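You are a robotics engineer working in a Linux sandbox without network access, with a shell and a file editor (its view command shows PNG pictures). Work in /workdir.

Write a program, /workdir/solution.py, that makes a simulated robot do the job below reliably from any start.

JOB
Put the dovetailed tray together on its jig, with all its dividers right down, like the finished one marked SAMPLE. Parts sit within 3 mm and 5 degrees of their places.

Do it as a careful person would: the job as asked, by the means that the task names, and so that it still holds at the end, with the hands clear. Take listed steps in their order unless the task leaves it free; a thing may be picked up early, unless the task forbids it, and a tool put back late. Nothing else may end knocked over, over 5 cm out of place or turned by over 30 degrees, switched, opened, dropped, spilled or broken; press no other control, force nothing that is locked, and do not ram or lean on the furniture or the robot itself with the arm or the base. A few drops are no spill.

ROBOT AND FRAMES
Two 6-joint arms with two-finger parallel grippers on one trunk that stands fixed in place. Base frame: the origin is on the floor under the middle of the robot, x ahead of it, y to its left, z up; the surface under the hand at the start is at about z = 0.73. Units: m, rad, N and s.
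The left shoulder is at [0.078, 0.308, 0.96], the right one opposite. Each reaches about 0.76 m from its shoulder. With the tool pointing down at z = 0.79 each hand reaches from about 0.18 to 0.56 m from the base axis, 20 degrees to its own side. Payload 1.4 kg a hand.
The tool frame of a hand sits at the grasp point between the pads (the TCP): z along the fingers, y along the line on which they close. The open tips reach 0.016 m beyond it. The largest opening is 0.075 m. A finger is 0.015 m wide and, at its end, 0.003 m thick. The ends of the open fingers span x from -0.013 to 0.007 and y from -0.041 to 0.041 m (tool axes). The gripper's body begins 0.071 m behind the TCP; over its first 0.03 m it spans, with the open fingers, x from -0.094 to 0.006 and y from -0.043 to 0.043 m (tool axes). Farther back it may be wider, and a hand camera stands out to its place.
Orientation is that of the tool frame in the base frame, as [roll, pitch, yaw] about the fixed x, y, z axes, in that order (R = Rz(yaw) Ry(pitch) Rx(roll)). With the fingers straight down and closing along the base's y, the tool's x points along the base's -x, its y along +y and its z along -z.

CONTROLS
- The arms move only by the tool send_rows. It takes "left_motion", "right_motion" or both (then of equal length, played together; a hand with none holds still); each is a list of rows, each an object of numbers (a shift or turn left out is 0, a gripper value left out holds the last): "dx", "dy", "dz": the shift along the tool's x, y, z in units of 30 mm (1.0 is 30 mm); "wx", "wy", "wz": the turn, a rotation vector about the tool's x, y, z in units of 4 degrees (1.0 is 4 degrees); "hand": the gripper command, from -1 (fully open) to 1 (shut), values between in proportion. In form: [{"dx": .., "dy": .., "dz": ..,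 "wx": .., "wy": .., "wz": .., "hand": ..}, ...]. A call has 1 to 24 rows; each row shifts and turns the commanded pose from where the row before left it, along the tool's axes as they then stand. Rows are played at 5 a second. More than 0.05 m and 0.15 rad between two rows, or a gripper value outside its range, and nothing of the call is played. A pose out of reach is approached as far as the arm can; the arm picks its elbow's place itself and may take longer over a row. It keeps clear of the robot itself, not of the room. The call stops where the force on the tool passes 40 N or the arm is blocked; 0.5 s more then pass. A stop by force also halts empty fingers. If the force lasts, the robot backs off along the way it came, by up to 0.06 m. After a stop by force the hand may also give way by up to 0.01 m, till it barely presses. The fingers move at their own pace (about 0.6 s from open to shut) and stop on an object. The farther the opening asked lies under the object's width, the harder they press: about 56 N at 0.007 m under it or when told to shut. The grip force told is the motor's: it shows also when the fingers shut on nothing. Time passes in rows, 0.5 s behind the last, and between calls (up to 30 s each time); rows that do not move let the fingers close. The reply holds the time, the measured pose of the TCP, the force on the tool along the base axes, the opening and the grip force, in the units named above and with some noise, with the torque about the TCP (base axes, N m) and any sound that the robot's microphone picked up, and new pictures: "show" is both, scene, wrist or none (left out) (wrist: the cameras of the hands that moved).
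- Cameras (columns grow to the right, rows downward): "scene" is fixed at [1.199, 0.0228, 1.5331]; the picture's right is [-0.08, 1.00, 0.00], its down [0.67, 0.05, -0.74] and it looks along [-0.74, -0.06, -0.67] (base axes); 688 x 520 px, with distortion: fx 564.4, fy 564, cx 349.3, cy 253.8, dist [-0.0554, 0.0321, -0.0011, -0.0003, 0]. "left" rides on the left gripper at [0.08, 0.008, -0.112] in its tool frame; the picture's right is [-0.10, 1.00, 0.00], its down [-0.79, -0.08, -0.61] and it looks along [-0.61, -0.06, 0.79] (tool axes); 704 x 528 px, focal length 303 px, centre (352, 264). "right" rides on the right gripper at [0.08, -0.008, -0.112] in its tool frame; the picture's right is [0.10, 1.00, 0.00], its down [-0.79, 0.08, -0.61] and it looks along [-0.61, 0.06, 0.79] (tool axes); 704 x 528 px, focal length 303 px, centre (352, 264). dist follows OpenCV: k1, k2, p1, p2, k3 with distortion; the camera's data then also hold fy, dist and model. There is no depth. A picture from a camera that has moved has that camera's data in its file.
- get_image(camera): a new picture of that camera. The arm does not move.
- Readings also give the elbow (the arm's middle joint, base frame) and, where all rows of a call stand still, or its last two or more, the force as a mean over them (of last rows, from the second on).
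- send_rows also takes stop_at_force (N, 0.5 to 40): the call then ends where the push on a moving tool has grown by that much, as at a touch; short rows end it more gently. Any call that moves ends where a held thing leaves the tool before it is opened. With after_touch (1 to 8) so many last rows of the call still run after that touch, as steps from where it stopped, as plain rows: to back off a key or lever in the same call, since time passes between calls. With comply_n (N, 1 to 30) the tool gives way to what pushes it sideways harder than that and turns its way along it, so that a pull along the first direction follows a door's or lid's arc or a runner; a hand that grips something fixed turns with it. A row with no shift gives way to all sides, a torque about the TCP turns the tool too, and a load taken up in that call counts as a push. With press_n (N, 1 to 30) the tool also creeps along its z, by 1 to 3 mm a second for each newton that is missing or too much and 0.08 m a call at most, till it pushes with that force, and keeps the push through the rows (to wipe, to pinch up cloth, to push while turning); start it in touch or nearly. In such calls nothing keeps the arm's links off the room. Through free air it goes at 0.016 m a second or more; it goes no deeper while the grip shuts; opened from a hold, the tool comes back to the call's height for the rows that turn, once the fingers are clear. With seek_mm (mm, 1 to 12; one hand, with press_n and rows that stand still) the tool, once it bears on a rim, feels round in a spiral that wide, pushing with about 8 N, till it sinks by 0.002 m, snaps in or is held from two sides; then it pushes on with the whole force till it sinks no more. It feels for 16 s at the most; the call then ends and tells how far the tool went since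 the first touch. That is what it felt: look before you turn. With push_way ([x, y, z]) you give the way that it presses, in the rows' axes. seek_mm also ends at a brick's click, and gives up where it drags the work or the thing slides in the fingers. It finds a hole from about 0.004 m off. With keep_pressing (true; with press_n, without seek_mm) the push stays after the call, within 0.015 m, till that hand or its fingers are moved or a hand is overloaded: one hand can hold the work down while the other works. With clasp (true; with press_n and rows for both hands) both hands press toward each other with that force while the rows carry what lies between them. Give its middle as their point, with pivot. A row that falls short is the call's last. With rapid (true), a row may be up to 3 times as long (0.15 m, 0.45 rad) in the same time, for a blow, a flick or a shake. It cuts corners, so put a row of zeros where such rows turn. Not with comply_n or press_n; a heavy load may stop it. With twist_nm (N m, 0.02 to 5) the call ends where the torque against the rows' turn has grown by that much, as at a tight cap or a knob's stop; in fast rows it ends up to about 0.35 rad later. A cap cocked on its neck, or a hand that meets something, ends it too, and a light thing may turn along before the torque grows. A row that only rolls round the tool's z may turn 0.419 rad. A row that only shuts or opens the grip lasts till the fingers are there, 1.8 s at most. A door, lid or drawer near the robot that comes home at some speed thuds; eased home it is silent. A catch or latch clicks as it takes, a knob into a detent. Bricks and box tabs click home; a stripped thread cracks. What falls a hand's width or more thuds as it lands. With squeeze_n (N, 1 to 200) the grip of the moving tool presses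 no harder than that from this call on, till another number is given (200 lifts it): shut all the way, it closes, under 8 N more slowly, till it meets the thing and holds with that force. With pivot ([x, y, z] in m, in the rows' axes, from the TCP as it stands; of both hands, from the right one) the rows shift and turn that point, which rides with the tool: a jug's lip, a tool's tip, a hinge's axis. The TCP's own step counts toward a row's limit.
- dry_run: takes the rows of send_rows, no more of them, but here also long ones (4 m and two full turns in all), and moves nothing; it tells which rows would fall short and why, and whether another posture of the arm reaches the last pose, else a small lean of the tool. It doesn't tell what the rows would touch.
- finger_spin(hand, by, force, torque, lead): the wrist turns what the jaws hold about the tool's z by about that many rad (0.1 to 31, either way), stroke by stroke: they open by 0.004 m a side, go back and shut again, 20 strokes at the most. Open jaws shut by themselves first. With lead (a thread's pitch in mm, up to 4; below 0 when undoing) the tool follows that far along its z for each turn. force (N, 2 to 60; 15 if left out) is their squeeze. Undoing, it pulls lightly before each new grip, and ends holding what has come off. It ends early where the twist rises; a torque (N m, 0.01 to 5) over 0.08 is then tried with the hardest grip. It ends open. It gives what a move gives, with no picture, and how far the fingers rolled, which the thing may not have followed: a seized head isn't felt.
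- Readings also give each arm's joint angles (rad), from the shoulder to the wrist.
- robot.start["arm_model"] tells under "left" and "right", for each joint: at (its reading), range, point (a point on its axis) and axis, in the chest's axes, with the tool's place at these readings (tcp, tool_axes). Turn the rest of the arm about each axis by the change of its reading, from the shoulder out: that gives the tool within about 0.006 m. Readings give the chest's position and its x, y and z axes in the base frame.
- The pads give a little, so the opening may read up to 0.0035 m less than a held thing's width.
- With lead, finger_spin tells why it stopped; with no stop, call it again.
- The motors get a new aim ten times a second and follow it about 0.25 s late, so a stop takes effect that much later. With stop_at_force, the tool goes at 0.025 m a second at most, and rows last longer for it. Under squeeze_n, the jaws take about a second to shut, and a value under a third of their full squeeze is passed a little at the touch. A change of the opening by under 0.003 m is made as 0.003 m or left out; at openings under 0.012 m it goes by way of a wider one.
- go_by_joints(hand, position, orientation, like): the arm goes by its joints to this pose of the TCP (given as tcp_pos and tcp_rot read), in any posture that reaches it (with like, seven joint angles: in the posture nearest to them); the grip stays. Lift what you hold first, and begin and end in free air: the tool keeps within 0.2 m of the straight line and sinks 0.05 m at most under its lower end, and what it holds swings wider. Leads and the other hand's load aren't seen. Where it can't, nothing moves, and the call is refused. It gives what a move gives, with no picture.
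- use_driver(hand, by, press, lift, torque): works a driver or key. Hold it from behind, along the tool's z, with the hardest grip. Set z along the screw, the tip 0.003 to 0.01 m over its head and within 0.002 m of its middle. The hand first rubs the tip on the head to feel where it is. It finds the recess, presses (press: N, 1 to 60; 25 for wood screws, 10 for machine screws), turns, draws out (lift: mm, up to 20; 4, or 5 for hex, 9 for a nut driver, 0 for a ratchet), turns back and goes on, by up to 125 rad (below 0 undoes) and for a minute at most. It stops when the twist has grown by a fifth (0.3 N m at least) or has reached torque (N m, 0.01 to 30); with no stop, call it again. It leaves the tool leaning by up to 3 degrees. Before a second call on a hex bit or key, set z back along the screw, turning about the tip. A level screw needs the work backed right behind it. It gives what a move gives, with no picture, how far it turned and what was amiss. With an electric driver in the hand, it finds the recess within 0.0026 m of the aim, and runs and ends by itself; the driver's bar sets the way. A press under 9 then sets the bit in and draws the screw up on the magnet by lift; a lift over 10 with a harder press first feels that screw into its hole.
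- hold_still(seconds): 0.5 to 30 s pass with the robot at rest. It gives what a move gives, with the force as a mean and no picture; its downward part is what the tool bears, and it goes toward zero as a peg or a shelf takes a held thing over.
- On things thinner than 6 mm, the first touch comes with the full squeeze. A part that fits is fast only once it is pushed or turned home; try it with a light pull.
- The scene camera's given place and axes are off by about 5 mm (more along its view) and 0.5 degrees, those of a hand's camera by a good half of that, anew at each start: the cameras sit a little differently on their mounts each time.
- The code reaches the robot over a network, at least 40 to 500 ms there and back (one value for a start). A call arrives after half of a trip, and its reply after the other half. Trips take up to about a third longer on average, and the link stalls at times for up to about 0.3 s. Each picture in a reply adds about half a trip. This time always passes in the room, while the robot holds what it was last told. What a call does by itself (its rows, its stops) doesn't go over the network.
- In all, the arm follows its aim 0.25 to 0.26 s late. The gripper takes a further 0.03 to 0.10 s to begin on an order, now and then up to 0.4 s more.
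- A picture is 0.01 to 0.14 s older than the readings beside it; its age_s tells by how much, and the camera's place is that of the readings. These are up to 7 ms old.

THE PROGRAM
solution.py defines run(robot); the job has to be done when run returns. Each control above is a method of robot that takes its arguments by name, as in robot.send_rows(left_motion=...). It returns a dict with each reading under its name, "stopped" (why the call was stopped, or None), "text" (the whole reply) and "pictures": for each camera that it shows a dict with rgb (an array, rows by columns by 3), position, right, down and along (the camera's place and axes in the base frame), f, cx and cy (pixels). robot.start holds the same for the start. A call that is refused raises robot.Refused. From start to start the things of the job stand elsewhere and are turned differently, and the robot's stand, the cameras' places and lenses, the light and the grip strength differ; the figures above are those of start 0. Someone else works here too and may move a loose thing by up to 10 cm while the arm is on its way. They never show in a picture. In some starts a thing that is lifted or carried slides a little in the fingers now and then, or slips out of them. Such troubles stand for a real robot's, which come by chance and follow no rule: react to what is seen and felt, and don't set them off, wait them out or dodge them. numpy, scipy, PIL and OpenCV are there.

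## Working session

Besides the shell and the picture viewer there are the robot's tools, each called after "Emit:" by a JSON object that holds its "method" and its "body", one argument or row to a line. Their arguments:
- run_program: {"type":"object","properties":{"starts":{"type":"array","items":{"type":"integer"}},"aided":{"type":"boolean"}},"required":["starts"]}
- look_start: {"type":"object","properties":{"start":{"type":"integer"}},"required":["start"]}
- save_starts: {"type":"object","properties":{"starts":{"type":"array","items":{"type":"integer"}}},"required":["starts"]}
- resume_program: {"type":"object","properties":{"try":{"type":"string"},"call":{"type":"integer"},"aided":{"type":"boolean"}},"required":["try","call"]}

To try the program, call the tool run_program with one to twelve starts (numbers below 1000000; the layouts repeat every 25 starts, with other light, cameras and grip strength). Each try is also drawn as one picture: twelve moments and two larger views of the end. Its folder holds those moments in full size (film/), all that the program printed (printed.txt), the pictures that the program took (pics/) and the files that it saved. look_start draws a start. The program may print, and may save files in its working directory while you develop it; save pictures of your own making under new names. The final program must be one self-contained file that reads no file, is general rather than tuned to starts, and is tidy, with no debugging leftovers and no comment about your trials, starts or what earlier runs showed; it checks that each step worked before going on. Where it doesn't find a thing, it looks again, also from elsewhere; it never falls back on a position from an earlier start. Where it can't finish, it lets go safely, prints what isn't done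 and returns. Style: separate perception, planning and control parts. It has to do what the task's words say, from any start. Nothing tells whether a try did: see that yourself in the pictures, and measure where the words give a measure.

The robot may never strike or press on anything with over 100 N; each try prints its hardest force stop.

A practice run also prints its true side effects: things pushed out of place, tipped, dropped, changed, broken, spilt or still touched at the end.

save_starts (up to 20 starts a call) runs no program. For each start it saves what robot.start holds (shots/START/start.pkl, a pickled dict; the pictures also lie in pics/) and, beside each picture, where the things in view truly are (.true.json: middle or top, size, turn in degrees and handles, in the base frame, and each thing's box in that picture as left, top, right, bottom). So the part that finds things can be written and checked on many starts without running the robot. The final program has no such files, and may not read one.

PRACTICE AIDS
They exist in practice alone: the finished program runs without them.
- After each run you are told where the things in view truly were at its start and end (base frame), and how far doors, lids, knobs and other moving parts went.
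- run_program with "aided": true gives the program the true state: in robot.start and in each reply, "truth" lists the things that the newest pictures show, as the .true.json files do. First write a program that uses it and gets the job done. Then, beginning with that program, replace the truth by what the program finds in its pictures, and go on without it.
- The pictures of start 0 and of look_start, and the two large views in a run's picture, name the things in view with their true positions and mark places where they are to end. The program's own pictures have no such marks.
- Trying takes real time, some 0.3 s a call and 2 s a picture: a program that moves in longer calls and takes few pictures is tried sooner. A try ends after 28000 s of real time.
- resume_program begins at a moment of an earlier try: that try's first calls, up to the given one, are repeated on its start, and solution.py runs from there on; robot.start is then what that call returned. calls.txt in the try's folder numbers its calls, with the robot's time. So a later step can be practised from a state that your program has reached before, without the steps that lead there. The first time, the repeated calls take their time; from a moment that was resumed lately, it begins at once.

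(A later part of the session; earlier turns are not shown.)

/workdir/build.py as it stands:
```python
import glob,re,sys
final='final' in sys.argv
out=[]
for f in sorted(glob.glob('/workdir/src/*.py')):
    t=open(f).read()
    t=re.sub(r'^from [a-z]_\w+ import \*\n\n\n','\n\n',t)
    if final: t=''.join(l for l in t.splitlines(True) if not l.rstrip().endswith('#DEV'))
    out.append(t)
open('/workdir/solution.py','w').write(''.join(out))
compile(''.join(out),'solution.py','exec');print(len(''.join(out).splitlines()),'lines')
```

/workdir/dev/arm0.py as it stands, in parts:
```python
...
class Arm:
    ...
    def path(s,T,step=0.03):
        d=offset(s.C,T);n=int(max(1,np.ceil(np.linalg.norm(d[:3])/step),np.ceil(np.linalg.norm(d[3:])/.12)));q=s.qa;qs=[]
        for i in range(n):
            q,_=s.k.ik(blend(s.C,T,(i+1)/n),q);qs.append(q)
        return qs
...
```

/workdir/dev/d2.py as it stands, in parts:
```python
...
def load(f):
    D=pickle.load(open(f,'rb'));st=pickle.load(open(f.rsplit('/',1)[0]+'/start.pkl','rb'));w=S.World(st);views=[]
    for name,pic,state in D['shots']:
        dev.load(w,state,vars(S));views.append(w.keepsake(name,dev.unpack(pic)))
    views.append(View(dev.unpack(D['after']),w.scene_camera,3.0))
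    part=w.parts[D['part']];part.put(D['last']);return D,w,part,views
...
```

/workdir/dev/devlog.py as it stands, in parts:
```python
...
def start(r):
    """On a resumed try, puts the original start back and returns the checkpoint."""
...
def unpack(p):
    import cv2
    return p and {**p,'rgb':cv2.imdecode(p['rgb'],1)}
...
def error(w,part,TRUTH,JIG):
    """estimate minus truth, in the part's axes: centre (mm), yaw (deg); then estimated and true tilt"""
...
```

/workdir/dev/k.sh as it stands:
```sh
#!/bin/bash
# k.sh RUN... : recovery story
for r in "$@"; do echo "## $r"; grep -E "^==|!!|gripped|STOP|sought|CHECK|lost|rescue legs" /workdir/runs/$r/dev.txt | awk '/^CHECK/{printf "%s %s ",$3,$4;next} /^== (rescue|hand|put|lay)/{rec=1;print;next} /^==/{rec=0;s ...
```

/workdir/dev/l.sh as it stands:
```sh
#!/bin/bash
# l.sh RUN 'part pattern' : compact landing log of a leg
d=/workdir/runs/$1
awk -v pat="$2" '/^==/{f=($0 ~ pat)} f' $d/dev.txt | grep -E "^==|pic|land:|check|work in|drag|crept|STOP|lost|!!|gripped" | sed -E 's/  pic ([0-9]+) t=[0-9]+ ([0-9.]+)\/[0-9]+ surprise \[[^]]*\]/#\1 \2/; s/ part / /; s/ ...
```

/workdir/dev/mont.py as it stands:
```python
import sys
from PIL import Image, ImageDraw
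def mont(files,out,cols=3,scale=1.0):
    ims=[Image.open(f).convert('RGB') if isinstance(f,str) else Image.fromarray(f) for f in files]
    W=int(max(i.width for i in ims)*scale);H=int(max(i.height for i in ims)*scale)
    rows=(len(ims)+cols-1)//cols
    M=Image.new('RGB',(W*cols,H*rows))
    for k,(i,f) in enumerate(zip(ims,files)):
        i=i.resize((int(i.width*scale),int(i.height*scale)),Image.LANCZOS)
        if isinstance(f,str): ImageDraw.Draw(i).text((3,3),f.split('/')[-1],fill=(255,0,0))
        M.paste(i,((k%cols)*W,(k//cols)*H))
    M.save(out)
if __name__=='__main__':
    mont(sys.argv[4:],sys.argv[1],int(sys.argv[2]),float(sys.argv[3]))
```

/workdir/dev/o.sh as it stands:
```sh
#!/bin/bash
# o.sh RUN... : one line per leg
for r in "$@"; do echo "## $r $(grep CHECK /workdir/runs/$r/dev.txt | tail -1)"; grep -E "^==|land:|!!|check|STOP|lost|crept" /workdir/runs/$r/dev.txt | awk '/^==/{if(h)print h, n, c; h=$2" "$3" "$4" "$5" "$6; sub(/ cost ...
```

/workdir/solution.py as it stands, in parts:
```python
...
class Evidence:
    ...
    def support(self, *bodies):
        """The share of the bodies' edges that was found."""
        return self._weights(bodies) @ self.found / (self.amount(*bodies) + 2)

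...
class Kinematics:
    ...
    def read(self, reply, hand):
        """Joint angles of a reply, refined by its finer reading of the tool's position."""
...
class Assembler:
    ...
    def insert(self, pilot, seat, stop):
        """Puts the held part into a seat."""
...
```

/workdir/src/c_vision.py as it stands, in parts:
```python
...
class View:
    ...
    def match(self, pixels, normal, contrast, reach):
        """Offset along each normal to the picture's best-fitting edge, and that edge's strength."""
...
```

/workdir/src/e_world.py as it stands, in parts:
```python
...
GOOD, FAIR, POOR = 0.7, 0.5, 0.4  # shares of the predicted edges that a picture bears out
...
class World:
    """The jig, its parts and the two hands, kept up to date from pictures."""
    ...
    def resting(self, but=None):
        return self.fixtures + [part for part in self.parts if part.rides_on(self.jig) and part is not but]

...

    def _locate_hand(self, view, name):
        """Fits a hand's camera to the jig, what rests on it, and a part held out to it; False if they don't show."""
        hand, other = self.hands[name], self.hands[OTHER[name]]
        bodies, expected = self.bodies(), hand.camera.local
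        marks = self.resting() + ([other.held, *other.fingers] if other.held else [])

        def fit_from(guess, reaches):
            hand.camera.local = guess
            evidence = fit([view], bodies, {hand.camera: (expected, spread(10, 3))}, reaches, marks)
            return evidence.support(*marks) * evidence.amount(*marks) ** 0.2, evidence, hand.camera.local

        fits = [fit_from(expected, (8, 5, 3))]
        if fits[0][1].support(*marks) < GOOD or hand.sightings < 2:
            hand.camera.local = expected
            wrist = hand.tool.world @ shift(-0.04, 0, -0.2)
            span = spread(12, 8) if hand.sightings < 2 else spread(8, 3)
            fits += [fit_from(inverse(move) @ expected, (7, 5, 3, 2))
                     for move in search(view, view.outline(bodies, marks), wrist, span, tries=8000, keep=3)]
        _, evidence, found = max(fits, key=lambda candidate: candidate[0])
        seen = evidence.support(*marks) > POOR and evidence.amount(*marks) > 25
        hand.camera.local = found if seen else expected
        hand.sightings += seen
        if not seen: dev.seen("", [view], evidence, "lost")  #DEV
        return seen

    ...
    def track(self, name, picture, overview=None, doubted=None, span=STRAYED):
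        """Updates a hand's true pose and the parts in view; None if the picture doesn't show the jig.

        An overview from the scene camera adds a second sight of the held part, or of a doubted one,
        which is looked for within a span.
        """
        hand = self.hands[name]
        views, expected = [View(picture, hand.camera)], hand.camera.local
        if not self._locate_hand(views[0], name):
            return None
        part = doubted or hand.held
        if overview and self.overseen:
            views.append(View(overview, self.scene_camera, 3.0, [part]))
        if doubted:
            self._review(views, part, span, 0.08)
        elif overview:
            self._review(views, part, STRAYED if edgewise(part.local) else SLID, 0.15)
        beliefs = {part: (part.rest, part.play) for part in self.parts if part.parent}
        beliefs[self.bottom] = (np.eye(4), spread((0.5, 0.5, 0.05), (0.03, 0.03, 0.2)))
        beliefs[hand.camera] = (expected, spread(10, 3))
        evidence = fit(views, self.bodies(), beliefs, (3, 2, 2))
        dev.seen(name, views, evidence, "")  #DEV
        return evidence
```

```bash
cd /workdir; dev/k.sh 019_start304 019_start305; dev/o.sh 019_start304 019_start305
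```

```text
## 019_start304
t=28.0 real=34 == set down left cost 1.0
STOPPED 0 14 dev drop
  !! trouble dev drop
  !! seek side 225.7/0.91 [44.3 34.8 -67.2 35.6 -7.7 -18.1]
  pic 12 sought ERR [0.2 0.4 0.1 -0.0 35.3 36.0]
    rescue legs 166 tried 1
== rescue side left cost 1.2 [-9.3 0.0 43.2 0.0 152.0 0.0] 0.034 [18.7 224.5 27.4 35.3 -0.1 0.2]
  gripped 13.3 59.0
  !! moved [-0.4 0.1 -4.9 0.1 0.1 -0.1]
== put back left cost [30.0 290.0 10.0 0.0 0.0 0.0]
  !! landing again
  !! landing again
  !! landing again
t=229.1 real=391 == set down left cost 2.0
== far side right cost 3.2
  pic 75  lost 0.39
  pic 76  lost 0.39
  !! trouble a side isn't where it should be
  !! seek side 224.9/0.85 [-1.3 0.2 -1.6 4.8 0.4 -0.0]
  pic 79 sought ERR [0.4 0.0 -0.0 -0.1 0.1 0.0]
t=382.1 real=660 == near side left cost 1.2
t=426.6 real=748 == set down right cost 1.6
== right end right cost 0.0
t=519.5 real=952 == left end right cost 0.5
t=561.7 real=1071 == far long divider left cost 3.7
STOPPED 0 18 dev drop
  !! trouble dev drop
  !! seek long divider 197.1/0.88 [-48.1 45.3 -39.9 85.3 16.7 24.4]
  pic 131 sought ERR [-0.5 0.4 0.6 -0.1 89.8 90.0]
    rescue legs 62 tried 3
== rescue long divider left cost 2.0 [-86.3 6.0 20.0 -14.7 119.8 -119.8] 0.06 [71.8 104.8 63.4 85.6 -33.7 -33.6]
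  gripped 39.0 58.8
== hand over right cost 0.6 [-2.9 0.0 26.3 0.0 166.0 0.0] [420.0 -7.3 932.0 60.0 0.0 0.0]
  gripped 5.2 59.1
== put back right cost [-165.0 0.0 -20.0 0.0 0.0 60.0]
  !! moved [1.1 1.3 -0.2 2.1 -0.2 -0.1]
t=721.9 real=1315 == far long divider right cost 0.5
t=785.3 real=1536 == near long divider left cost 0.8
t=834.4 real=1670 == short divider 1 right cost 0.7
  !! landing again
t=897.3 real=1819 == short divider 2 right cost 0.5
STOPPED 0 10 dev drop
  !! trouble dev drop
  !! seek short divider 129.5/0.89 [6.6 -74.0 -26.3 -7.8 126.4 124.7]
  pic 206 sought ERR [0.8 0.2 0.7 0.4 90.8 90.0]
    rescue legs 58 tried 4
== rescue short divider right cost 2.9 [-38.2 10.2 20.0 88.0 -22.0 -22.0] 0.06 [15.1 -86.6 60.1 -8.1 125.5 126.3]
  gripped 38.7 58.6
== hand over left cost 0.6 [38.6 -0.0 25.6 -174.7 0.0 43.5] [407.0 -36.9 933.3 58.1 69.5 143.2]
  gripped 5.2 59.2
== put back left cost [-165.0 0.0 -20.0 0.0 0.0 90.0]
t=1043.2 real=2054 == short divider 2 left cost 1.2
t=1099.5 real=2185 == short divider 3 right cost 0.5
  !! press
t=1154.4 real=2314 == short divider 4 right cost 0.4
STOPPED 0 4 dev drop
  !! trouble dev drop
  !! seek short divider 77.0/0.86 [1.6 -8.7 -54.7 -12.3 -0.4 0.1]
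  pic 260 sought ERR [0.5 -3.8 0.3 -0.1 12.4 0.0]
    rescue legs 47 tried 1
== rescue short divider right cost 0.4 [-45.8 0.0 28.0 0.0 166.0 0.0] 0.026000000000000002 [-1.8 -68.0 14.1 -10.4 0.5 0.2]
  gripped 7.0 58.8
  !! moved [-0.3 0.1 -3.1 0.1 0.0 -0.0]
== put back right cost [0.0 -168.0 10.0 0.0 0.0 0.0]
  !! landing again
t=1307.5 real=2619 == short divider 4 right cost 1.4
## 019_start305
t=27.0 real=34 == far side left cost 5.7
t=82.0 real=155 == near side left cost 0.0
t=124.0 real=237 == set down right cost 1.5
== right end left cost 0.5
t=210.7 real=451 == set down right cost 1.5
STOPPED 0 18 dev drop
  !! trouble dev drop
  !! seek end 206.4/0.96 [-55.0 -56.0 -99.5 -9.7 -122.8 123.3]
  pic 56 sought ERR [-0.1 0.2 -0.2 -0.5 89.8 90.0]
    rescue legs 252 tried 12
== rescue end right cost 3.5 [-45.8 -12.2 24.0 14.7 119.8 119.8] 0.068 [-169.8 67.5 -14.1 -83.8 -38.5 38.8]
  gripped 47.3 52.8
== hand over left cost 0.8 [-3.0 0.0 35.0 0.0 180.0 0.0] [420.0 7.1 930.1 -60.0 0.0 0.0]
  gripped 13.3 53.2
== put back left cost [-165.0 0.0 -20.0 0.0 0.0 60.0]
t=400.2 real=725 == left end left cost 0.0
t=442.7 real=830 == far long divider left cost 0.2
t=480.2 real=931 == near long divider left cost 0.0
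STOPPED 0 19 dev drop
  !! trouble dev drop
  !! seek long divider 251.9/0.92 [-36.5 20.9 -23.3 90.6 17.8 13.6]
  pic 110 sought ERR [-0.3 0.2 -0.2 0.5 92.4 92.0]
    rescue legs 170 tried 4
== rescue long divider left cost 1.5 [34.2 6.0 20.0 -14.7 119.8 -119.8] 0.06 [5.4 81.9 61.6 85.8 -41.2 -44.7]
  gripped 38.8 53.2
== hand over right cost 0.7 [-38.6 0.0 25.6 0.0 152.0 0.0] [407.0 40.5 933.4 49.5 41.3 11.1]
  gripped 5.4 53.1
== put back right cost [-165.0 0.0 -20.0 0.0 0.0 60.0]
  !! moved [1.5 1.7 -0.6 2.5 -0.3 -0.1]
t=642.5 real=1180 == near long divider right cost 0.2
t=696.3 real=1341 == short divider 1 right cost 2.6
STOPPED 0 17 dev drop
  !! trouble dev drop
  !! seek short divider 184.4/0.92 [-11.8 -31.9 -33.7 -90.2 -10.4 2.3]
  pic 152 sought ERR [-0.4 -0.1 0.7 -0.1 90.4 91.0]
    rescue legs 313 tried 9
== rescue short divider left cost 1.7 [-5.8 -6.0 20.0 14.7 119.8 119.8] 0.06 [7.4 -15.2 58.2 -90.4 -10.2 2.1]
  gripped 38.8 53.1
== hand over right cost 1.3 [38.5 -0.0 25.3 -171.7 0.0 54.1] [411.3 33.0 924.7 -18.1 31.3 -116.8]
  gripped 5.1 52.9
== put back right cost [-165.0 0.0 -20.0 0.0 0.0 -90.0]
  !! landing again
  pic 182  lost 0.39
t=907.1 real=1723 == short divider 1 left cost 0.4
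t=951.1 real=1842 == short divider 2 right cost 1.3
t=1004.2 real=1967 == short divider 3 right cost 0.7
STOPPED 0 2 dev drop
  !! trouble dev drop
  !! seek short divider 141.2/0.89 [1.2 -2.2 -23.4 21.2 -2.6 -178.4]
  pic 225 sought ERR [0.3 -0.2 0.5 -0.0 13.5 14.0]
    rescue legs 388 tried 1
== rescue short divider left cost 0.1 [5.8 -0.0 28.0 -178.7 0.0 21.9] 0.026000000000000002 [3.5 -20.0 43.6 -20.6 0.9 178.5]
  gripped 5.1 53.0
== put back left cost [-165.0 0.0 -20.0 0.0 0.0 60.0]
t=1137.7 real=2159 == short divider 3 left cost 0.6
t=1179.2 real=2259 == short divider 4 right cost 0.5
## 019_start304 CHECKPOINT 9 t=1307.5 real=2619
down left 0 |STOPPED 0 14 dev drop | !! trouble dev drop | !! seek side 225.7/0.91 [44.3 34.8 -67.2 35.6 -7.7 -18.1];rescue side left 0 cM;put back left 26 AAA;down left 2 ;far side right 8 M | pic 75 lost 0.39 | pic 76 lost 0.39 | !! trouble a side isn't where it should be | !! seek side 224.9/0.85 [-1.3 0.2 -1.6 4.8 0.4 -0.0];near side left 5 ;down right 3 c;right end right 6 ;left end right 7 ;far long left 0 |STOPPED 0 18 dev drop | !! trouble dev drop | !! seek long divider 197.1/0.88 [-48.1 45.3 -39.9 85.3 16.7 24.4];rescue long left 0 ;hand over right 0 ;put back right 3 M;far long right 11 ;near long left 8 ;short 1 right 11 A;short 2 right 0 |STOPPED 0 10 dev drop | !! trouble dev drop | !! seek short divider 129.5/0.89 [6.6 -74.0 -26.3 -7.8 126.4 124.7];rescue short right 0 c;hand over left 0 ;put back left 3 ;short 2 left 6 cc;short 3 right 6 M | !! press;short 4 right 0 |STOPPED 0 4 dev drop | !! trouble dev drop | !! seek short divider 77.0/0.86 [1.6 -8.7 -54.7 -12.3 -0.4 0.1];rescue short right 0 M;put back right 8 A;short 4 right 6 c
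## 019_start305 CHECKPOINT 9 t=1179.2 real=2259
far side left 5 Mc;near side left 7 ;down right 2 ;right end left 8 ;down right 0 |STOPPED 0 18 dev drop | !! trouble dev drop | !! seek end 206.4/0.96 [-55.0 -56.0 -99.5 -9.7 -122.8 123.3];rescue end right 0 ;hand over left 0 ;put back left 3 ;left end left 7 ;far long left 6 c;near long left 0 |STOPPED 0 19 dev drop | !! trouble dev drop | !! seek long divider 251.9/0.92 [-36.5 20.9 -23.3 90.6 17.8 13.6];rescue long left 0 ;hand over right 0 ;put back right 3 M;near long right 7 ;short 1 right 0 |STOPPED 0 17 dev drop | !! trouble dev drop | !! seek short divider 184.4/0.92 [-11.8 -31.9 -33.7 -90.2 -10.4 2.3];rescue short left 0 ;hand over right 0 c;put back right 19 cA | pic 182 lost 0.39;short 1 left 7 ;short 2 right 7 c;short 3 right 1 |STOPPED 0 2 dev drop | !! trouble dev drop | !! seek short divider 141.2/0.89 [1.2 -2.2 -23.4 21.2 -2.6 -178.4];rescue short left 0 ;put back left 3 ;short 3 left 6 ;short 4 right 7 
```

```bash
cd /workdir && dev/l.sh 019_start304 'far side' | head -50; cd dev; python v.py 019_start304 2 1 73 74 75 76
```

```text
== far side right cost 3.2 grasp [-38.5 0 33.3 0 145.0 0] lean -9 short 002
#61 0.85 0.89/173 [0 -0.3 -0.1 -0.2 -0.1 -0] ERR [-0 0.2 -0.1 0.2 0.3 0]
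#62 0.77 0.88/181 [0.1 -0.3 0 -0.1 -0.1 0.1] ERR [0.2 0 0 0.2 0.2 0]
#63 0.76 0.88/176 [0.1 -0.3 0 -0.1 -0.1 0.1] ERR [0.2 -0 0 0.2 0.2 0]
  gripped 13.5 58.6
#64 0.84 0.88/267 [-0 0.3 0.1 0.2 -0 0.2] ERR [0.7 -0.2 0 -0.4 2.0 2.0]
#65 0.91 0.89/211 [-0.1 0.3 0 0.2 0.1 0.2] ERR [0.3 0.1 0.4 0.3 10.1 10]
#66 0.80 0.91/156 [0 0.2 0.1 0.2 0.1 0.1] ERR [-0.6 0.3 -0 0.1 10.4 10]  L [1.7 -4.9 -4.8] h [12.6 14.2] r -1.4 b 0
#67 0.83 0.92/155 [0.1 0.2 0.1 0.2 0.1 0.1] ERR [0.8 0.6 0.1 0 9.3 9.0]  L [1.9 -0.9 -0.9] h [3.1 3.7] r -0.3 b 0
#68 0.84 0.88/156 [0.1 0.2 0.1 0.2 0.1 0.1] ERR [0.4 0.5 0.6 -0.1 9.3 9.0]  L [0.4 -0.7 -1.0] h [10.9 10.8] r -0.3 b 0
#69 0.83 0.91/156 [0.1 0.2 0.1 0.1 0.1 0.1] ERR [0.8 0.3 0.4 0.1 9.3 9.0]  L [0.7 -1.4 -0.9] h [6.0 5.5] r -0.3 b 0
#70 0.82 0.92/155 [0.1 0.2 0.1 0.1 0 0.1] ERR [0.5 0.4 -0.1 0.1 8.9 9.0]  L [0.4 -0.2 0.2] h [0.5 -0.2] r 0.1 b 0
    work in 0 0
#71 0.82 0.91/155 [0.1 0.1 0.1 0.1 0 0.1] ERR [0.3 0.4 0.8 -0.1 8.7 8.0]  L [0.3 0.4 0.1] h [0.4 -0.3] r 0.3 b 0
    drag 0 bearing 0 wedged False
#72 0.81 0.89/155 [0.1 0.1 0.1 0.1 0 0.1] ERR [0.2 0.2 0.5 0.1 8.9 9.0]  L [0 -0.1 0] h [0.3 -0.6] r 0.1 b -0.6
    work in 0 1
#73 0.83 0.89/156 [0.1 0.1 0.1 0 0 0.1] ERR [1.2 -0.3 -0.1 -0.3 8.6 8.0]  L [0.4 -0.2 -0.9] h [-4.1 -5.3] r 0.4 b -0.6
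  !! moved [0.4 0.4 2.8 -8.5 0.6 -0.3]
#74 0.51 0.55/211 [0.1 0.1 -1.2 3.6 -0.9 0.1] ERR [1.6 2.2 1.8 -0 4.9 0]
  check [0.3 3.2 1.5 -4.9 -0.4 -0.2]
  pic 75  lost 0.39
  pic 76  lost 0.39
  !! trouble a side isn't where it should be
#77 0.82
#78 0.81
  !! seek side 224.9/0.85 [-1.3 0.2 -1.6 4.8 0.4 -0]
  pic 79 sought ERR [0.4 0 -0 -0.1 0.1 0]
#80 0.77
#81 0.81
#82 0.87
#83 0.88
#84 0.86 0.81/271 [-0.2 -0.3 0 0.1 0 -0] ERR [0.5 0.1 0 -0.1 0.1 0]
  check [-0.2 -0.3 0 0.1 0 -0]
```

View /workdir/pics/a.png

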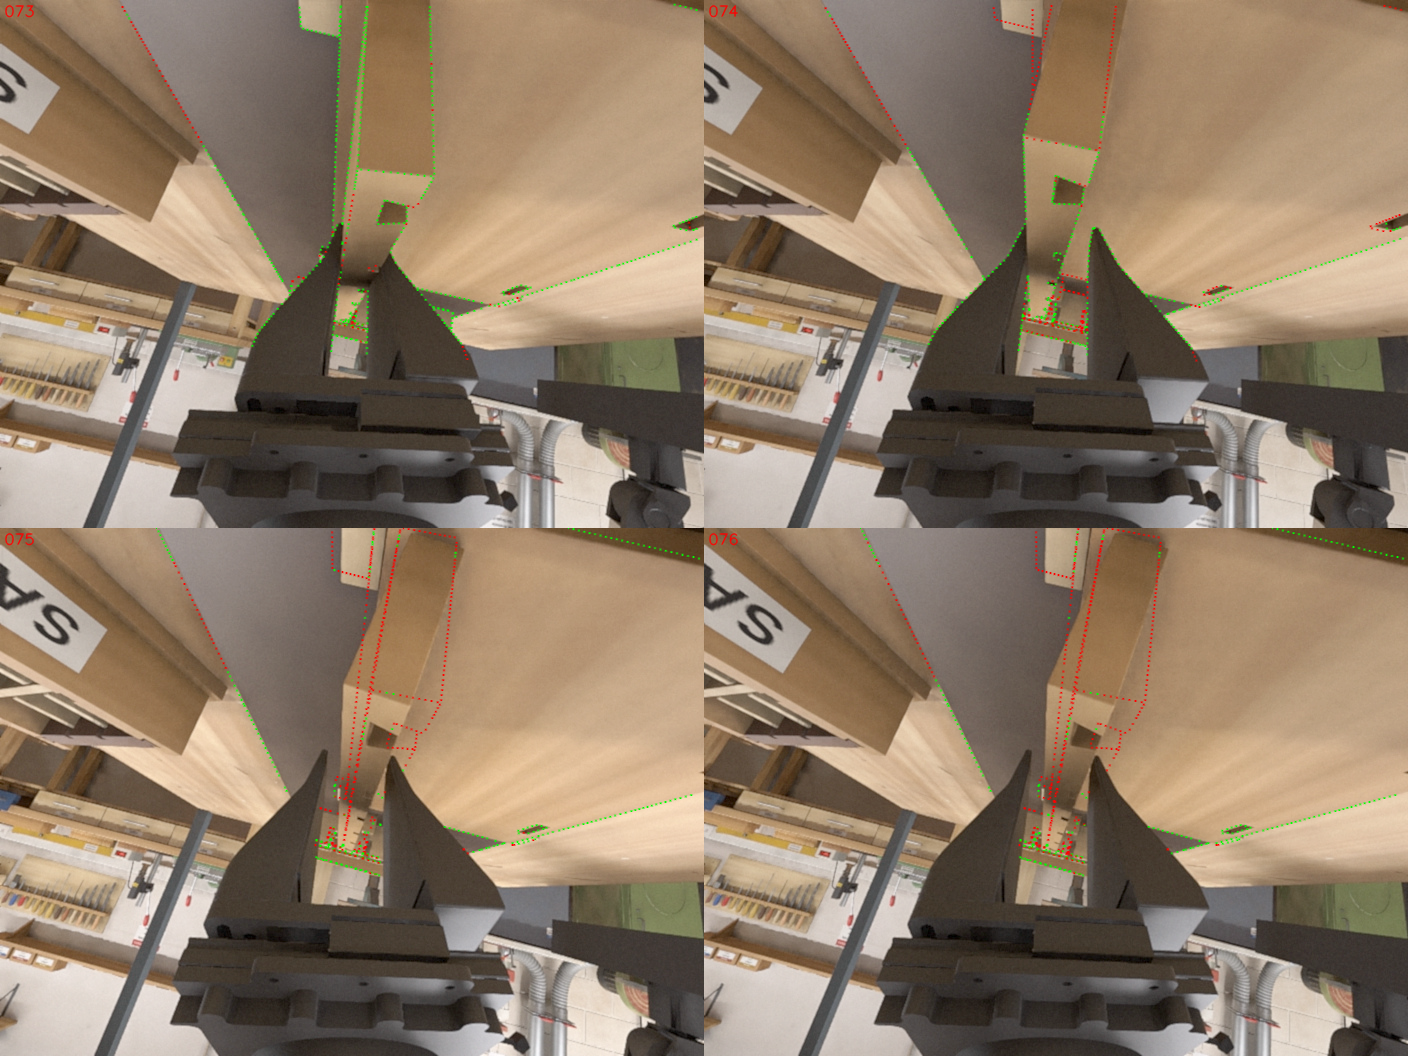

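```bash
cd /workdir && cp solution.py dev/old_sol.py && python - <<'EOF'
def sub(f,a,b,n=1):
    t=open(f).read(); assert t.count(a)>=1,(f,a); assert n==0 or t.count(a)==n,(f,a,t.count(a)); open(f,'w').write(t.replace(a,b))
f='src/e_world.py'
sub(f,'def _locate_hand(self, view, name):','def _locate_hand(self, view, name, doubted):')
sub(f,'''        if fits[0][1].support(*marks) < GOOD or hand.sightings < 2:
            hand.camera.local = expected
''','''        if fits[0][1].support(*marks) < GOOD and doubted in marks:
            marks.remove(doubted)
            fits = [fit_from(expected, (8, 5, 3))]
        if fits[0][1].support(*marks) < GOOD or hand.sightings < 2:
            hand.camera.local = expected
''')
sub(f,'self._locate_hand(views[0], name):','self._locate_hand(views[0], name, doubted):')
EOF
python build.py; cd dev; cat > rp.py <<'EOF'
"""rp.py RUNGLOB [n...] : replays doubted looks with old and new code"""
import sys,pickle,glob,numpy as np
sys.path.insert(0,'/workdir/dev');sys.path.insert(0,'/workdir')
import solution as N,old_sol as O,devlog as dev
for run in sorted(glob.glob('/workdir/runs/'+sys.argv[1])):
    st=pickle.load(open(run+'/start.pkl','rb'))
    for f in sorted(glob.glob(run+'/dbg/*.pkl')):
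        if sys.argv[2:] and str(int(f[-7:-4])) not in sys.argv[2:]: continue
        D=pickle.load(open(f,'rb'))
        if D.get('doubted') is None: continue
        out=[]
        for S in (O,N):
            w=S.World(st);dev.load(w,D['state'],vars(S));p=w.parts[D['doubted']]
            span=S.STRAYED if p.play is not S.IN_SEAT else S.TIPPED if p.kind is S.SIDE else S.STUCK
            ev=w.track(D['name'],dev.unpack(D['picture']),dev.unpack(D['overview']),p,span)
            e=dev.error(w,p,D['truth'],D['jig'])
            out.append('lost' if not ev else f"{ev.support(*w.resting()):.2f} {ev.support(p):.2f} "+('' if e is None else dev.vec(e,[1]*6)))
        if out[0]!=out[1] or sys.argv[2:]: print(run[-12:],f[-7:-4],p.kind.name,' | '.join(out),flush=True)
EOF
(timeout 550 python rp.py '019_start304' > /tmp/a.txt &  timeout 550 python rp.py '019_start305' > /tmp/b.txt; wait); cat /tmp/a.txt /tmp/b.txt
```

```text
2298 lines
019_start304 074 side 0.53 0.57 [1.5 2.0 1.6 -0.0 4.3 0.0] | 0.78 0.76 [0.5 0.3 -0.0 -0.2 0.5 0.0]
019_start304 075 side lost | 0.80 0.77 [0.9 -0.4 -0.3 -0.1 5.7 6.0]
019_start304 076 side lost | 0.79 0.77 [0.8 -0.3 -0.3 -0.1 5.7 6.0]
019_start304 102 end 0.71 0.74 [-0.4 0.5 -0.2 -0.1 0.0 0.0] | 0.71 0.74 [-0.5 0.5 -0.2 -0.1 0.0 0.0]
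019_start304 151 long divider 0.67 0.64 [-0.1 0.6 -0.2 -0.1 2.5 0.0] | 0.66 0.63 [-0.1 0.7 -0.1 -0.1 2.6 0.0]
019_start305 017 side 0.78 0.65 [0.1 0.2 -0.0 -0.0 0.0 0.0] | 0.78 0.65 [0.1 0.2 0.0 -0.0 0.0 0.0]
019_start305 131 long divider 0.68 0.65 [1.1 1.5 -1.2 -0.0 4.8 0.0] | 0.68 0.64 [0.7 0.4 -1.0 -0.0 1.5 0.0]
019_start305 188 short divider 0.65 0.48 [1.3 -0.5 0.0 0.4 0.4 0.0] | 0.65 0.47 [1.4 -0.5 0.0 0.4 0.4 0.0]
```

```bash
cd /workdir && dev/l.sh 019_start304 'put back left cost .30' | head -70
```

```text
== put back left cost [30 290 10 0 0 0]
#24 0.93 0.88/328 [-0 0.1 -0.1 0 0.1 -0] ERR [-0.4 0.2 0.1 0.4 0.5 0]
#25 0.91 0.95/136 [-0 0.1 -0 0.1 0 -0] ERR [-0 0.7 0.3 -0.2 0.6 1.0]  L [0 -2.1 -2.5] h [10.7 12.3] r 0 b 0
#26 0.91 0.96/136 [0 0.1 -0.1 0.1 0 0] ERR [-0 -0 0.2 0.2 0.9 1.0]  L [0 1.1 1.8] h [2.7 2.1] r 0.9 b 0
#27 0.91 0.95/133 [0 0.1 -0.1 0.1 0 0] ERR [-0.2 0.6 0.2 0 0.6 0]  L [0 -0.3 -0.2] h [2.7 2.0] r 0.5 b 0
#28 0.91 0.95/127 [0.1 0.1 -0.1 0.1 0 0] ERR [-0.8 0.4 0.4 0 0.6 1.0]  L [0 -0.4 -0.4] h [1.2 -0] r 0.5 b 0
    work in 1.0 0
#29 0.90 0.96/127 [0 0.1 -0 0.1 0 0.1] ERR [-0.9 0.4 0.4 0 0.6 1.0]  L [0 -0.5 -0.4] h [1.2 0] r 0.4 b 0
    drag 1 bearing 1.0 wedged True
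#30 0.90 0.97/128 [0 0.1 -0 0.2 -0 0.1] ERR [-0.5 0.5 0.5 0 0.8 1.0]  L [0 -0.3 -0.2] h [1.6 -0.1] r 0.5 b -0.6
    work in 1.0 1
#31 0.90 0.97/127 [0 0.1 -0 0.2 -0 0.1] ERR [-0.8 0.4 0.5 0.1 0.8 1.0]  L [0 -0.6 -0.2] h [1.6 -0.1] r 0.5 b -0.6
    drag 3 bearing 1.0 wedged True
#32 0.90 0.97/126 [0 0.1 -0 0.2 -0 0.1] ERR [-0.8 0.4 0.6 0.2 0.8 1.0]  L [0 -0.6 -0.2] h [1.7 -0.1] r 0.4 b 0.6
    work in 1.0 2
#33 0.90 0.97/125 [0.1 0.1 -0 0.1 -0.1 0.1] ERR [0.1 0.3 0.6 0.2 0.7 1.0]  L [0 -0.8 -0.3] h [1.6 -0.1] r 0.3 b 0.6
    drag 5 bearing 1.0 wedged True
#34 0.91 0.96/135 [0.2 0 -0 0.1 -0.1 0.1] ERR [0.1 0.7 -0.3 -0.2 1.0 1.0]  L [0 0.3 -0.3] h [2.1 -0.2] r 0.5 b -0.6
    work in 1.0 3
#35 0.90 0.78/135 [0.1 -0 -1.4 0.3 -1.0 -0.1] ERR [-2.2 0.4 -1.8 -0.2 3.9 2.0]  L [-7.4 1.2 0.5] h [-8.0 -18.8] r 0.8 b -0.6
  !! landing again
#36 0.91 0.89/287 [1.3 -0.2 -0.2 -0 -2.0 0] ERR [-0.6 0.1 -0.2 -0 1.2 2.0]  L [0 -1.1 -1.3] h [6.5 9.4] r -0.6 b -0.3
#37 0.91 0.81/134 [0.1 -0 -1.4 0.3 -1.0 -0.1] ERR [-1.8 0.1 -2.2 -0.2 1.3 1.0]  L [0 0.2 -0.2] h [2.8 -0.7] r -0.2 b -0.3
    work in 1.0 0
#38 0.91 0.71/135 [-0 -0 -1.2 0.3 -1.0 -0.1] ERR [-1.5 0.5 -2.0 -0.3 4.7 3.0]  L [-12.2 0.9 0.1] h [-4.1 -17.1] r -0.1 b -0.3
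  !! landing again
#39 0.92 0.87/296 [1.6 -0.2 -0.4 -0 -2.0 0] ERR [-0.4 -0.3 -0.7 0.2 1.3 2.0]  L [0 0.4 0.8] h [9.7 13.2] r -0.1 b -0.1
#40 0.91 0.73/128 [-0.1 -0 -1.2 0.3 -1.0 -0.1] ERR [-2.6 -0 -1.4 -0.1 1.4 1.0]  L [0 0.2 -0.1] h [3.9 -0.1] r 0 b -0.1
    work in 1.0 0
#41 0.90 0.70/135 [-0.2 -0 -1.2 0.3 -1.0 -0.1] ERR [-1.8 -0.2 -1.7 -0.1 3.0 1.0]  L [0 1.1 0.8] h [3.8 -4.5] r 0.2 b -0.1
    drag 0 bearing 0 wedged False
#42 0.91 0.66/125 [-0.3 -0 -1.1 0.3 -1.0 -0.1] ERR [-1.8 -0.2 -1.2 -0 1.3 1.0]  L [0 -0.2 -0.2] h [2.9 -0.8] r -0.1 b -0.1
    work in 1.0 1
#43 0.91 0.69/133 [-0.2 -0 -1.3 0.3 -1.0 -0.1] ERR [-2.8 0.4 -1.8 -0.2 5.2 3.0]  L [-10.7 0.7 0.2] h [-4.9 -19.5] r 0.2 b -0.1
  !! landing again
#44 0.92 0.85/287 [1.4 -0.2 -0.4 0.1 -2.0 0] ERR [-1.4 0.5 -0.7 0.1 1.6 2.0]  L [0 -0.8 -0.4] h [8.4 12.6] r -0.4 b -0.1
#45 0.90 0.71/133 [-0.4 -0.1 -1.0 0.2 -1.0 -0.1] ERR [-2.8 0.2 -0.7 -0 0.8 1.0]  L [0 0.2 0.2] h [2.6 0.4] r -0.1 b -0.1
    work in 1.0 0
#46 0.90 0.65/133 [-0.4 -0.1 -1.1 0.3 -1.0 -0.1] ERR [-2.5 0.6 -1.6 0 1.7 0]  L [0 0.6 0.7] h [1.0 -3.6] r 0.1 b -0.1
    drag 0 bearing 0 wedged False
#47 0.91 0.64/132 [-0.2 -0.1 -1.2 0.3 -1.1 -0.1] ERR [-2.8 0 -1.9 0 0.5 2.0]  L [0 -0 0] h [-0 -1.3] r -0 b -0.1
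    work in 0 1
#48 0.90 0.70/131 [-0.3 -0.1 -1.2 0.3 -1.1 -0.1] ERR [-2.4 0.3 -1.4 -0.1 3.6 2.0]  L [-3.4 0.5 0.2] h [-8.9 -19.0] r 0 b -0.1
#49 0.88 0.63/133 [-0.4 -0 -1.0 0.3 -1.1 -0.1] ERR [-2.4 0.2 -1.1 0.1 0.1 2.0]  L [0 0.1 0.4] h [-12.1 -11.8] r 0.1 b -0.1
#50 0.90 0.75/270 [1.5 -0.2 -1.1 0.1 -1.7 0] ERR [-0.5 -0 -1.7 0.2 0.4 2.0]  L [0 -0.3 0.2] h [-15.0 -14.1] r -0.1 b -0.1
#51 0.93 0.95/284 [1.0 0.3 -0 -0.4 -0.1 0.3] ERR [-0.4 0.2 -0 0.5 0.4 0]
  check [1.0 0.5 -0 -0.4 -0.1 0.3]
#52 0.76
```

```bash
cd /workdir && dev/l.sh 019_start305 'put back right cost .-165.0 0.0 -20.0 0.0 0.0 -90' | head -32;  dev/l.sh 019_start304 'short divider 4' | head -12; dev/l.sh 019_start304 'rescue short divider right cost 0.4' | head; cd dev; python v.py 019_start304 2 1 257 259 260 264
```

```text
== put back right cost [-165.0 0 -20 0 0 -90]
#168 0.71 0.57/54 [0 -0.1 0.1 0 0 0] ERR [1.2 -0.6 0.7 -0.2 0.3 0]
#169 0.47 0.42/33 [0 -0 0.1 -0 0 0] ERR [0 -0.1 -0.2 -0 0.5 0]  L [0 1.1 1.0] h [6.8 6.8] r 0.5 b 0
#170 0.46 0.36/33 [-0 -0 0.1 0 0 0] ERR [0.5 -0.7 3.7 -0.1 3.1 1.0]  L [3.7 -3.4 -3.7] h [4.0 5.6] r -3.0 b 0
#171 0.42 0.40/33 [0 -0 0 0.1 0 0] ERR [0.8 0 1.9 0.1 0.8 1.0]  L [-3.3 3.7 3.9] h [7.3 6.5] r -0.7 b 0
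#172 0.45 0.38/33 [0 -0 0.1 0 -0 0] ERR [1.0 -1.7 4.5 0.4 2.4 0]  L [-1.1 0.2 1.2] h [4.9 4.3] r -2.3 b 0
#173 0.45 0.38/33 [0 -0 0.1 0 -0 0] ERR [1.1 -1.3 4.9 0.4 3.1 0]  L [-2.0 0.4 1.4] h [5.3 4.7] r -3.1 b 0
#174 0.46 0.38/33 [0 -0 0.1 0 -0 0] ERR [0.7 -2.0 5.0 0.3 3.3 0]  L [-2.4 0.8 1.5] h [5.4 4.8] r -3.3 b 0
#175 0.47 0.38/33 [-0 -0 0.1 0 -0.1 0] ERR [1.2 -1.6 5.0 0.2 3.6 1.0]  L [-2.9 1.2 1.6] h [5.5 4.7] r -3.6 b 0
#176 0.45 0.34/33 [-0.1 -0 0.2 0 -0.2 0] ERR [0.8 -1.4 5.6 0.1 4.5 2.0]  L [-3.4 1.3 1.7] h [6.7 4.8] r -4.5 b 0
    crept
#177 0.45 0.43/32 [-0 0 0.1 -0 -0.1 -0] ERR [0.8 -1.3 4.9 -0.1 5.5 3.0]  L [-7.6 3.4 3.2] h [6.8 3.5] r -5.3 b 0
  !! landing again
#178 0.43 0.34/44 [-0.1 0.1 0.2 -0 -0.1 -0] ERR [-0.4 -0.7 3.7 0.2 1.0 3.0]  L [-2.3 -1.8 -1.2] h [5.3 6.2] r 0.9 b 0
#179 0.41 0.44/32 [-0.1 0 0.2 -0 -0.2 -0] ERR [-0.5 -0.5 3.2 0.1 2.0 4.0]  L [-3.5 3.0 3.1] h [6.2 6.2] r 2.0 b 0
#180 0.52 0.44/32 [-0.1 0.1 0.1 -0 -0.1 0] ERR [0.5 -0.9 5.9 0.4 0.8 3.0]  L [-3.6 0.8 1.8] h [7.5 6.3] r 0.6 b 0
#181 0.48 0.41/32 [-0 0 0.1 0 -0.1 0] ERR [1.2 -1.3 5.8 -0.4 1.5 3.0]  L [-7.1 1.2 2.5] h [7.3 4.2] r 0.6 b 0
  pic 182  lost 0.39
  L [-6.0 3.2 3.6] h [8.5 4.8] r 0.2 b 0
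#183 0.46 0.39/33 [-0.1 0 0.2 -0 -0.2 -0] ERR [0.5 -1.4 5.8 0.1 1.3 3.0]  L [-5.8 2.5 2.7] h [7.3 4.3] r -0 b 0
#184 0.45 0.44/32 [-0.1 0.1 0.2 -0.1 -0.2 -0] ERR [0.1 -1.1 5.9 0.1 1.7 2.0]  L [-6.3 2.7 3.0] h [7.8 4.0] r -0.4 b 0
#185 0.47 0.31/32 [-0 0.1 0.1 -0.1 -0.1 -0] ERR [0.5 -1.4 5.6 0.1 2.7 1.0]  L [-7.0 3.2 3.4] h [8.3 3.0] r -1.4 b 0
#186 0.46 0.39/33 [-0.1 0.1 0.4 -0.1 -0.3 -0] ERR [0.4 -0.8 6.4 0.2 2.1 1.0]  L [-6.0 3.6 4.2] h [8.5 4.3] r -1.1 b 0
#187 0.49 0.33/31 [-0 0 0 -0 -0.1 0] ERR [0.7 -1.1 5.3 -0.1 3.3 0]  L [-6.9 4.4 4.4] h [8.2 2.4] r -2.1 b 0
#188 0.65 0.47/85 [1.3 1.4 0 0.4 0 0.5] ERR [1.3 -0.5 0 0.4 0.4 0]
  check [1.3 1.3 0 0.4 0 0.5]
#189 0.74
== short divider 4 right cost 0.4 grasp [-2.9 0 26.3 0 166.0 0] lean 0 short 008
#254 0.75 0.80/98 [-0.2 -0.1 0 -0.3 -0 -0] ERR [-0.3 0 0 -0 0.3 0]
#255 0.74 0.78/108 [-0 -0.1 -0 -0.3 -0.1 0] ERR [-0.1 0 -0 0 0.3 0]
  gripped 5.2 58.6
#256 0.76 0.80/153 [0 0 -0.1 -0.1 -0.1 0] ERR [-0.3 -0.5 -0.1 0 0.5 0]
#257 0.81 0.82/166 [-0.2 -0 0 -0.2 0 0.1] ERR [-0.3 0.1 0.4 0.1 0.1 0]
STOPPED 0 4 dev drop
  !! trouble dev drop
#258 0.79
#259 0.74
  !! seek short divider 77.0/0.86 [1.6 -8.7 -54.7 -12.3 -0.4 0.1]
  pic 260 sought ERR [0.5 -3.8 0.3 -0.1 12.4 0]
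== rescue short divider right cost 0.4 [-45.8 0 28.0 0 166.0 0] 026000000000000002 [-1.8 -68.0 14.1 -10.4 0.5 0.2]
#262 0.75 0.86/39 [-1.0 4.0 0.8 6.3 0.6 0.1] ERR [-0.3 -2.0 1.1 -0.1 6.1 0]
#263 0.75 0.84/39 [-1.1 4.1 0.7 6.4 0.5 0.2] ERR [-0.4 -1.9 1.1 -0 6.0 0]
#264 0.73 0.85/39 [-1.1 5.8 0.9 9.0 0.6 0.1] ERR [-0.3 -1.0 1.1 -0.1 3.4 0]
#265 0.74 0.80/37 [-1.5 0.5 0.7 1.3 0.6 0.2] ERR [-0.7 -3.8 1.1 0 11.1 0]
#266 0.72 0.76/36 [-1.1 0.6 0.3 1.3 0.4 0.2] ERR [-0.4 -3.7 0.7 -0 11.1 0]
#267 0.71 0.84/35 [-0.5 2.4 -0.2 3.9 0.2 0.1] ERR [0.2 -2.8 0.2 -0.1 8.5 0]
#268 0.70 0.83/37 [-0.7 3.2 0.3 5.3 0.3 0.1] ERR [0 -2.3 0.7 -0.1 7.1 0]
#269 0.70 0.77/35 [-0.7 1.1 0 2.1 0.3 0.1] ERR [0 -3.4 0.4 -0 10.3 0]
#270 0.70 0.72/27 [0 -0.3 2.6 0.8 0.2 0.2] ERR [0.8 -4.3 2.9 0 11.6 0]
```

View /workdir/pics/a.png

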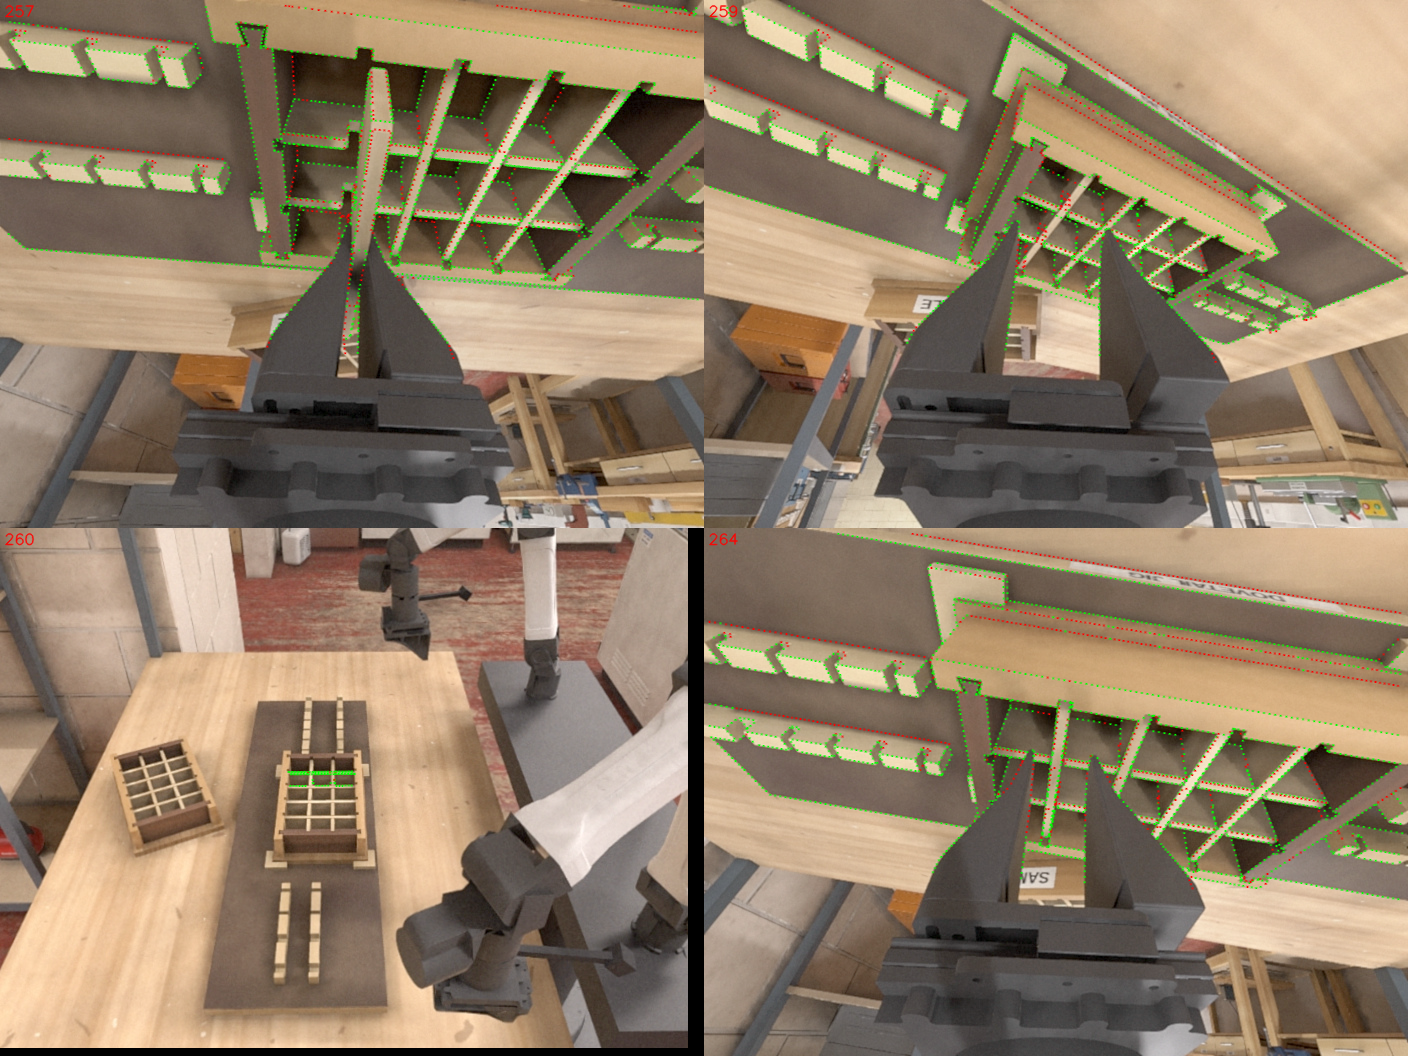

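```bash
cd /workdir/dev; python v.py 019_start305 2 0.9 168 169 173 188
```

```text
(no output)
```

View /workdir/pics/a.png

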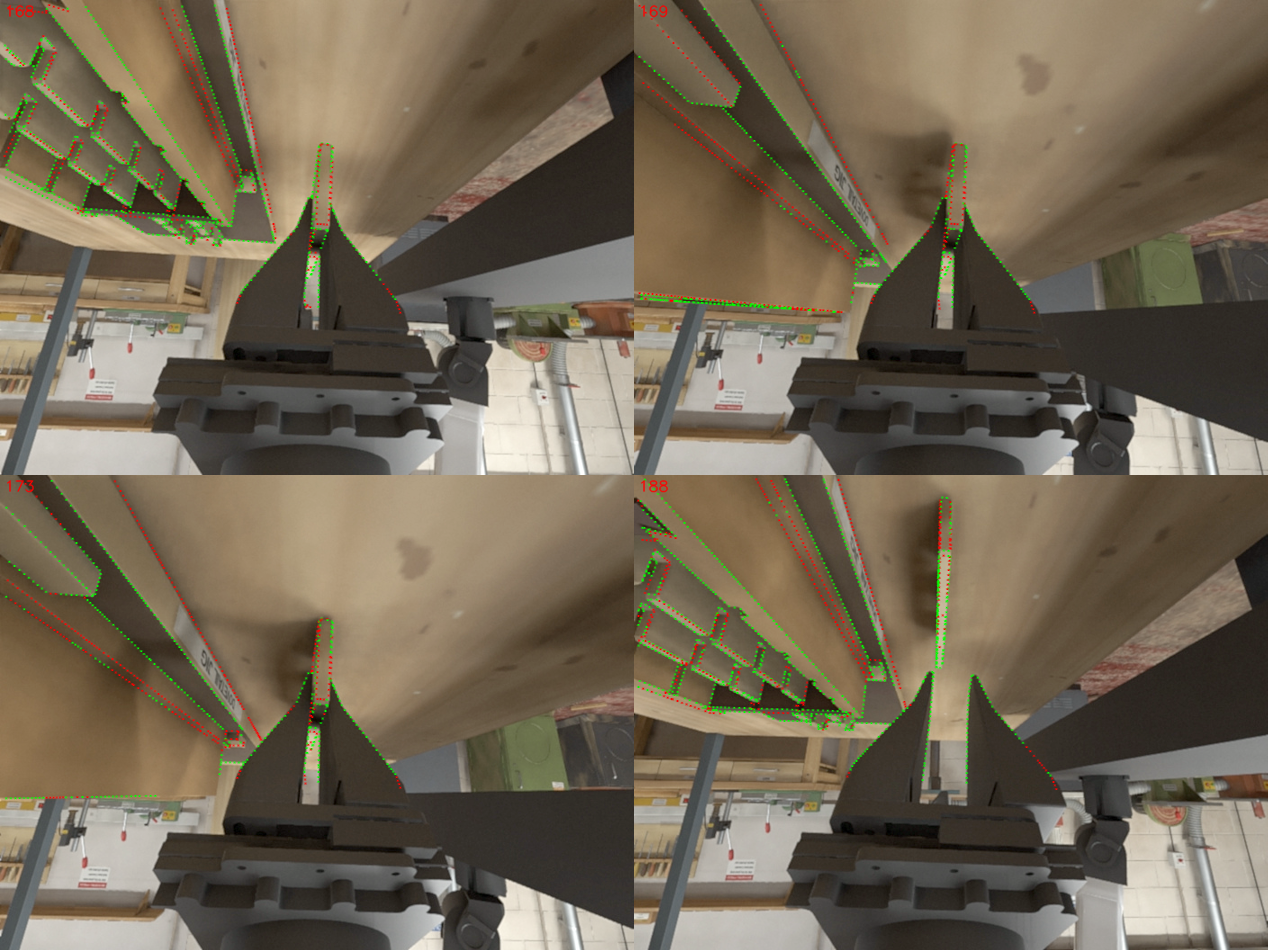

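```bash
cd /workdir; python - <<'EOF'
import glob,re,numpy as np
for r in sorted(glob.glob('runs/01[4-9]*')):
    s=[];big=[]
    for l in open(r+'/dev.txt'):
        m=re.match(r'  pic (\d+) t=\d+ ([\d.]+)/(\d+) surprise \[([^\]]*)\]',l)
        if m:
            v=np.array(m[4].split(),float);s.append((int(m[1]),float(m[2]),int(m[3]),np.linalg.norm(v[:3]),np.linalg.norm(v[3:])))
    if not s: continue
    s=np.array(s);print(r,len(s),'support min/5%/med',s[:,1].min(),np.percentile(s[:,1],5).round(2),np.median(s[:,1]),'amount min',s[:,2].min(),'<.6:',s[s[:,1]<.6,0].astype(int)[:25],'surprise 95%',np.percentile(s[4:,3],95).round(1),np.percentile(s[4:,4],95).round(2),'max',s[4:,3].max().round(1),s[4:,4].max().round(1))
EOF
```

```text
runs/014_start25 123 support min/5%/med 0.72 0.73 0.84 amount min 236.0 <.6: [] surprise 95% 3.4 0.44 max 7.6 0.9
runs/014_start28 125 support min/5%/med 0.62 0.73 0.85 amount min 222.0 <.6: [] surprise 95% 1.8 0.41 max 4.0 0.9
runs/014_start30 140 support min/5%/med 0.64 0.76 0.86 amount min 247.0 <.6: [] surprise 95% 2.8 0.38 max 8.6 0.7
runs/014_start34 234 support min/5%/med 0.61 0.75 0.91 amount min 251.0 <.6: [] surprise 95% 2.6 0.41 max 6.1 0.7Traceback (most recent call last):
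  File "<stdin>", line 4, in <module>
FileNotFoundError: [Errno 2] No such file or directory: 'runs/015_start104/dev.txt'
```

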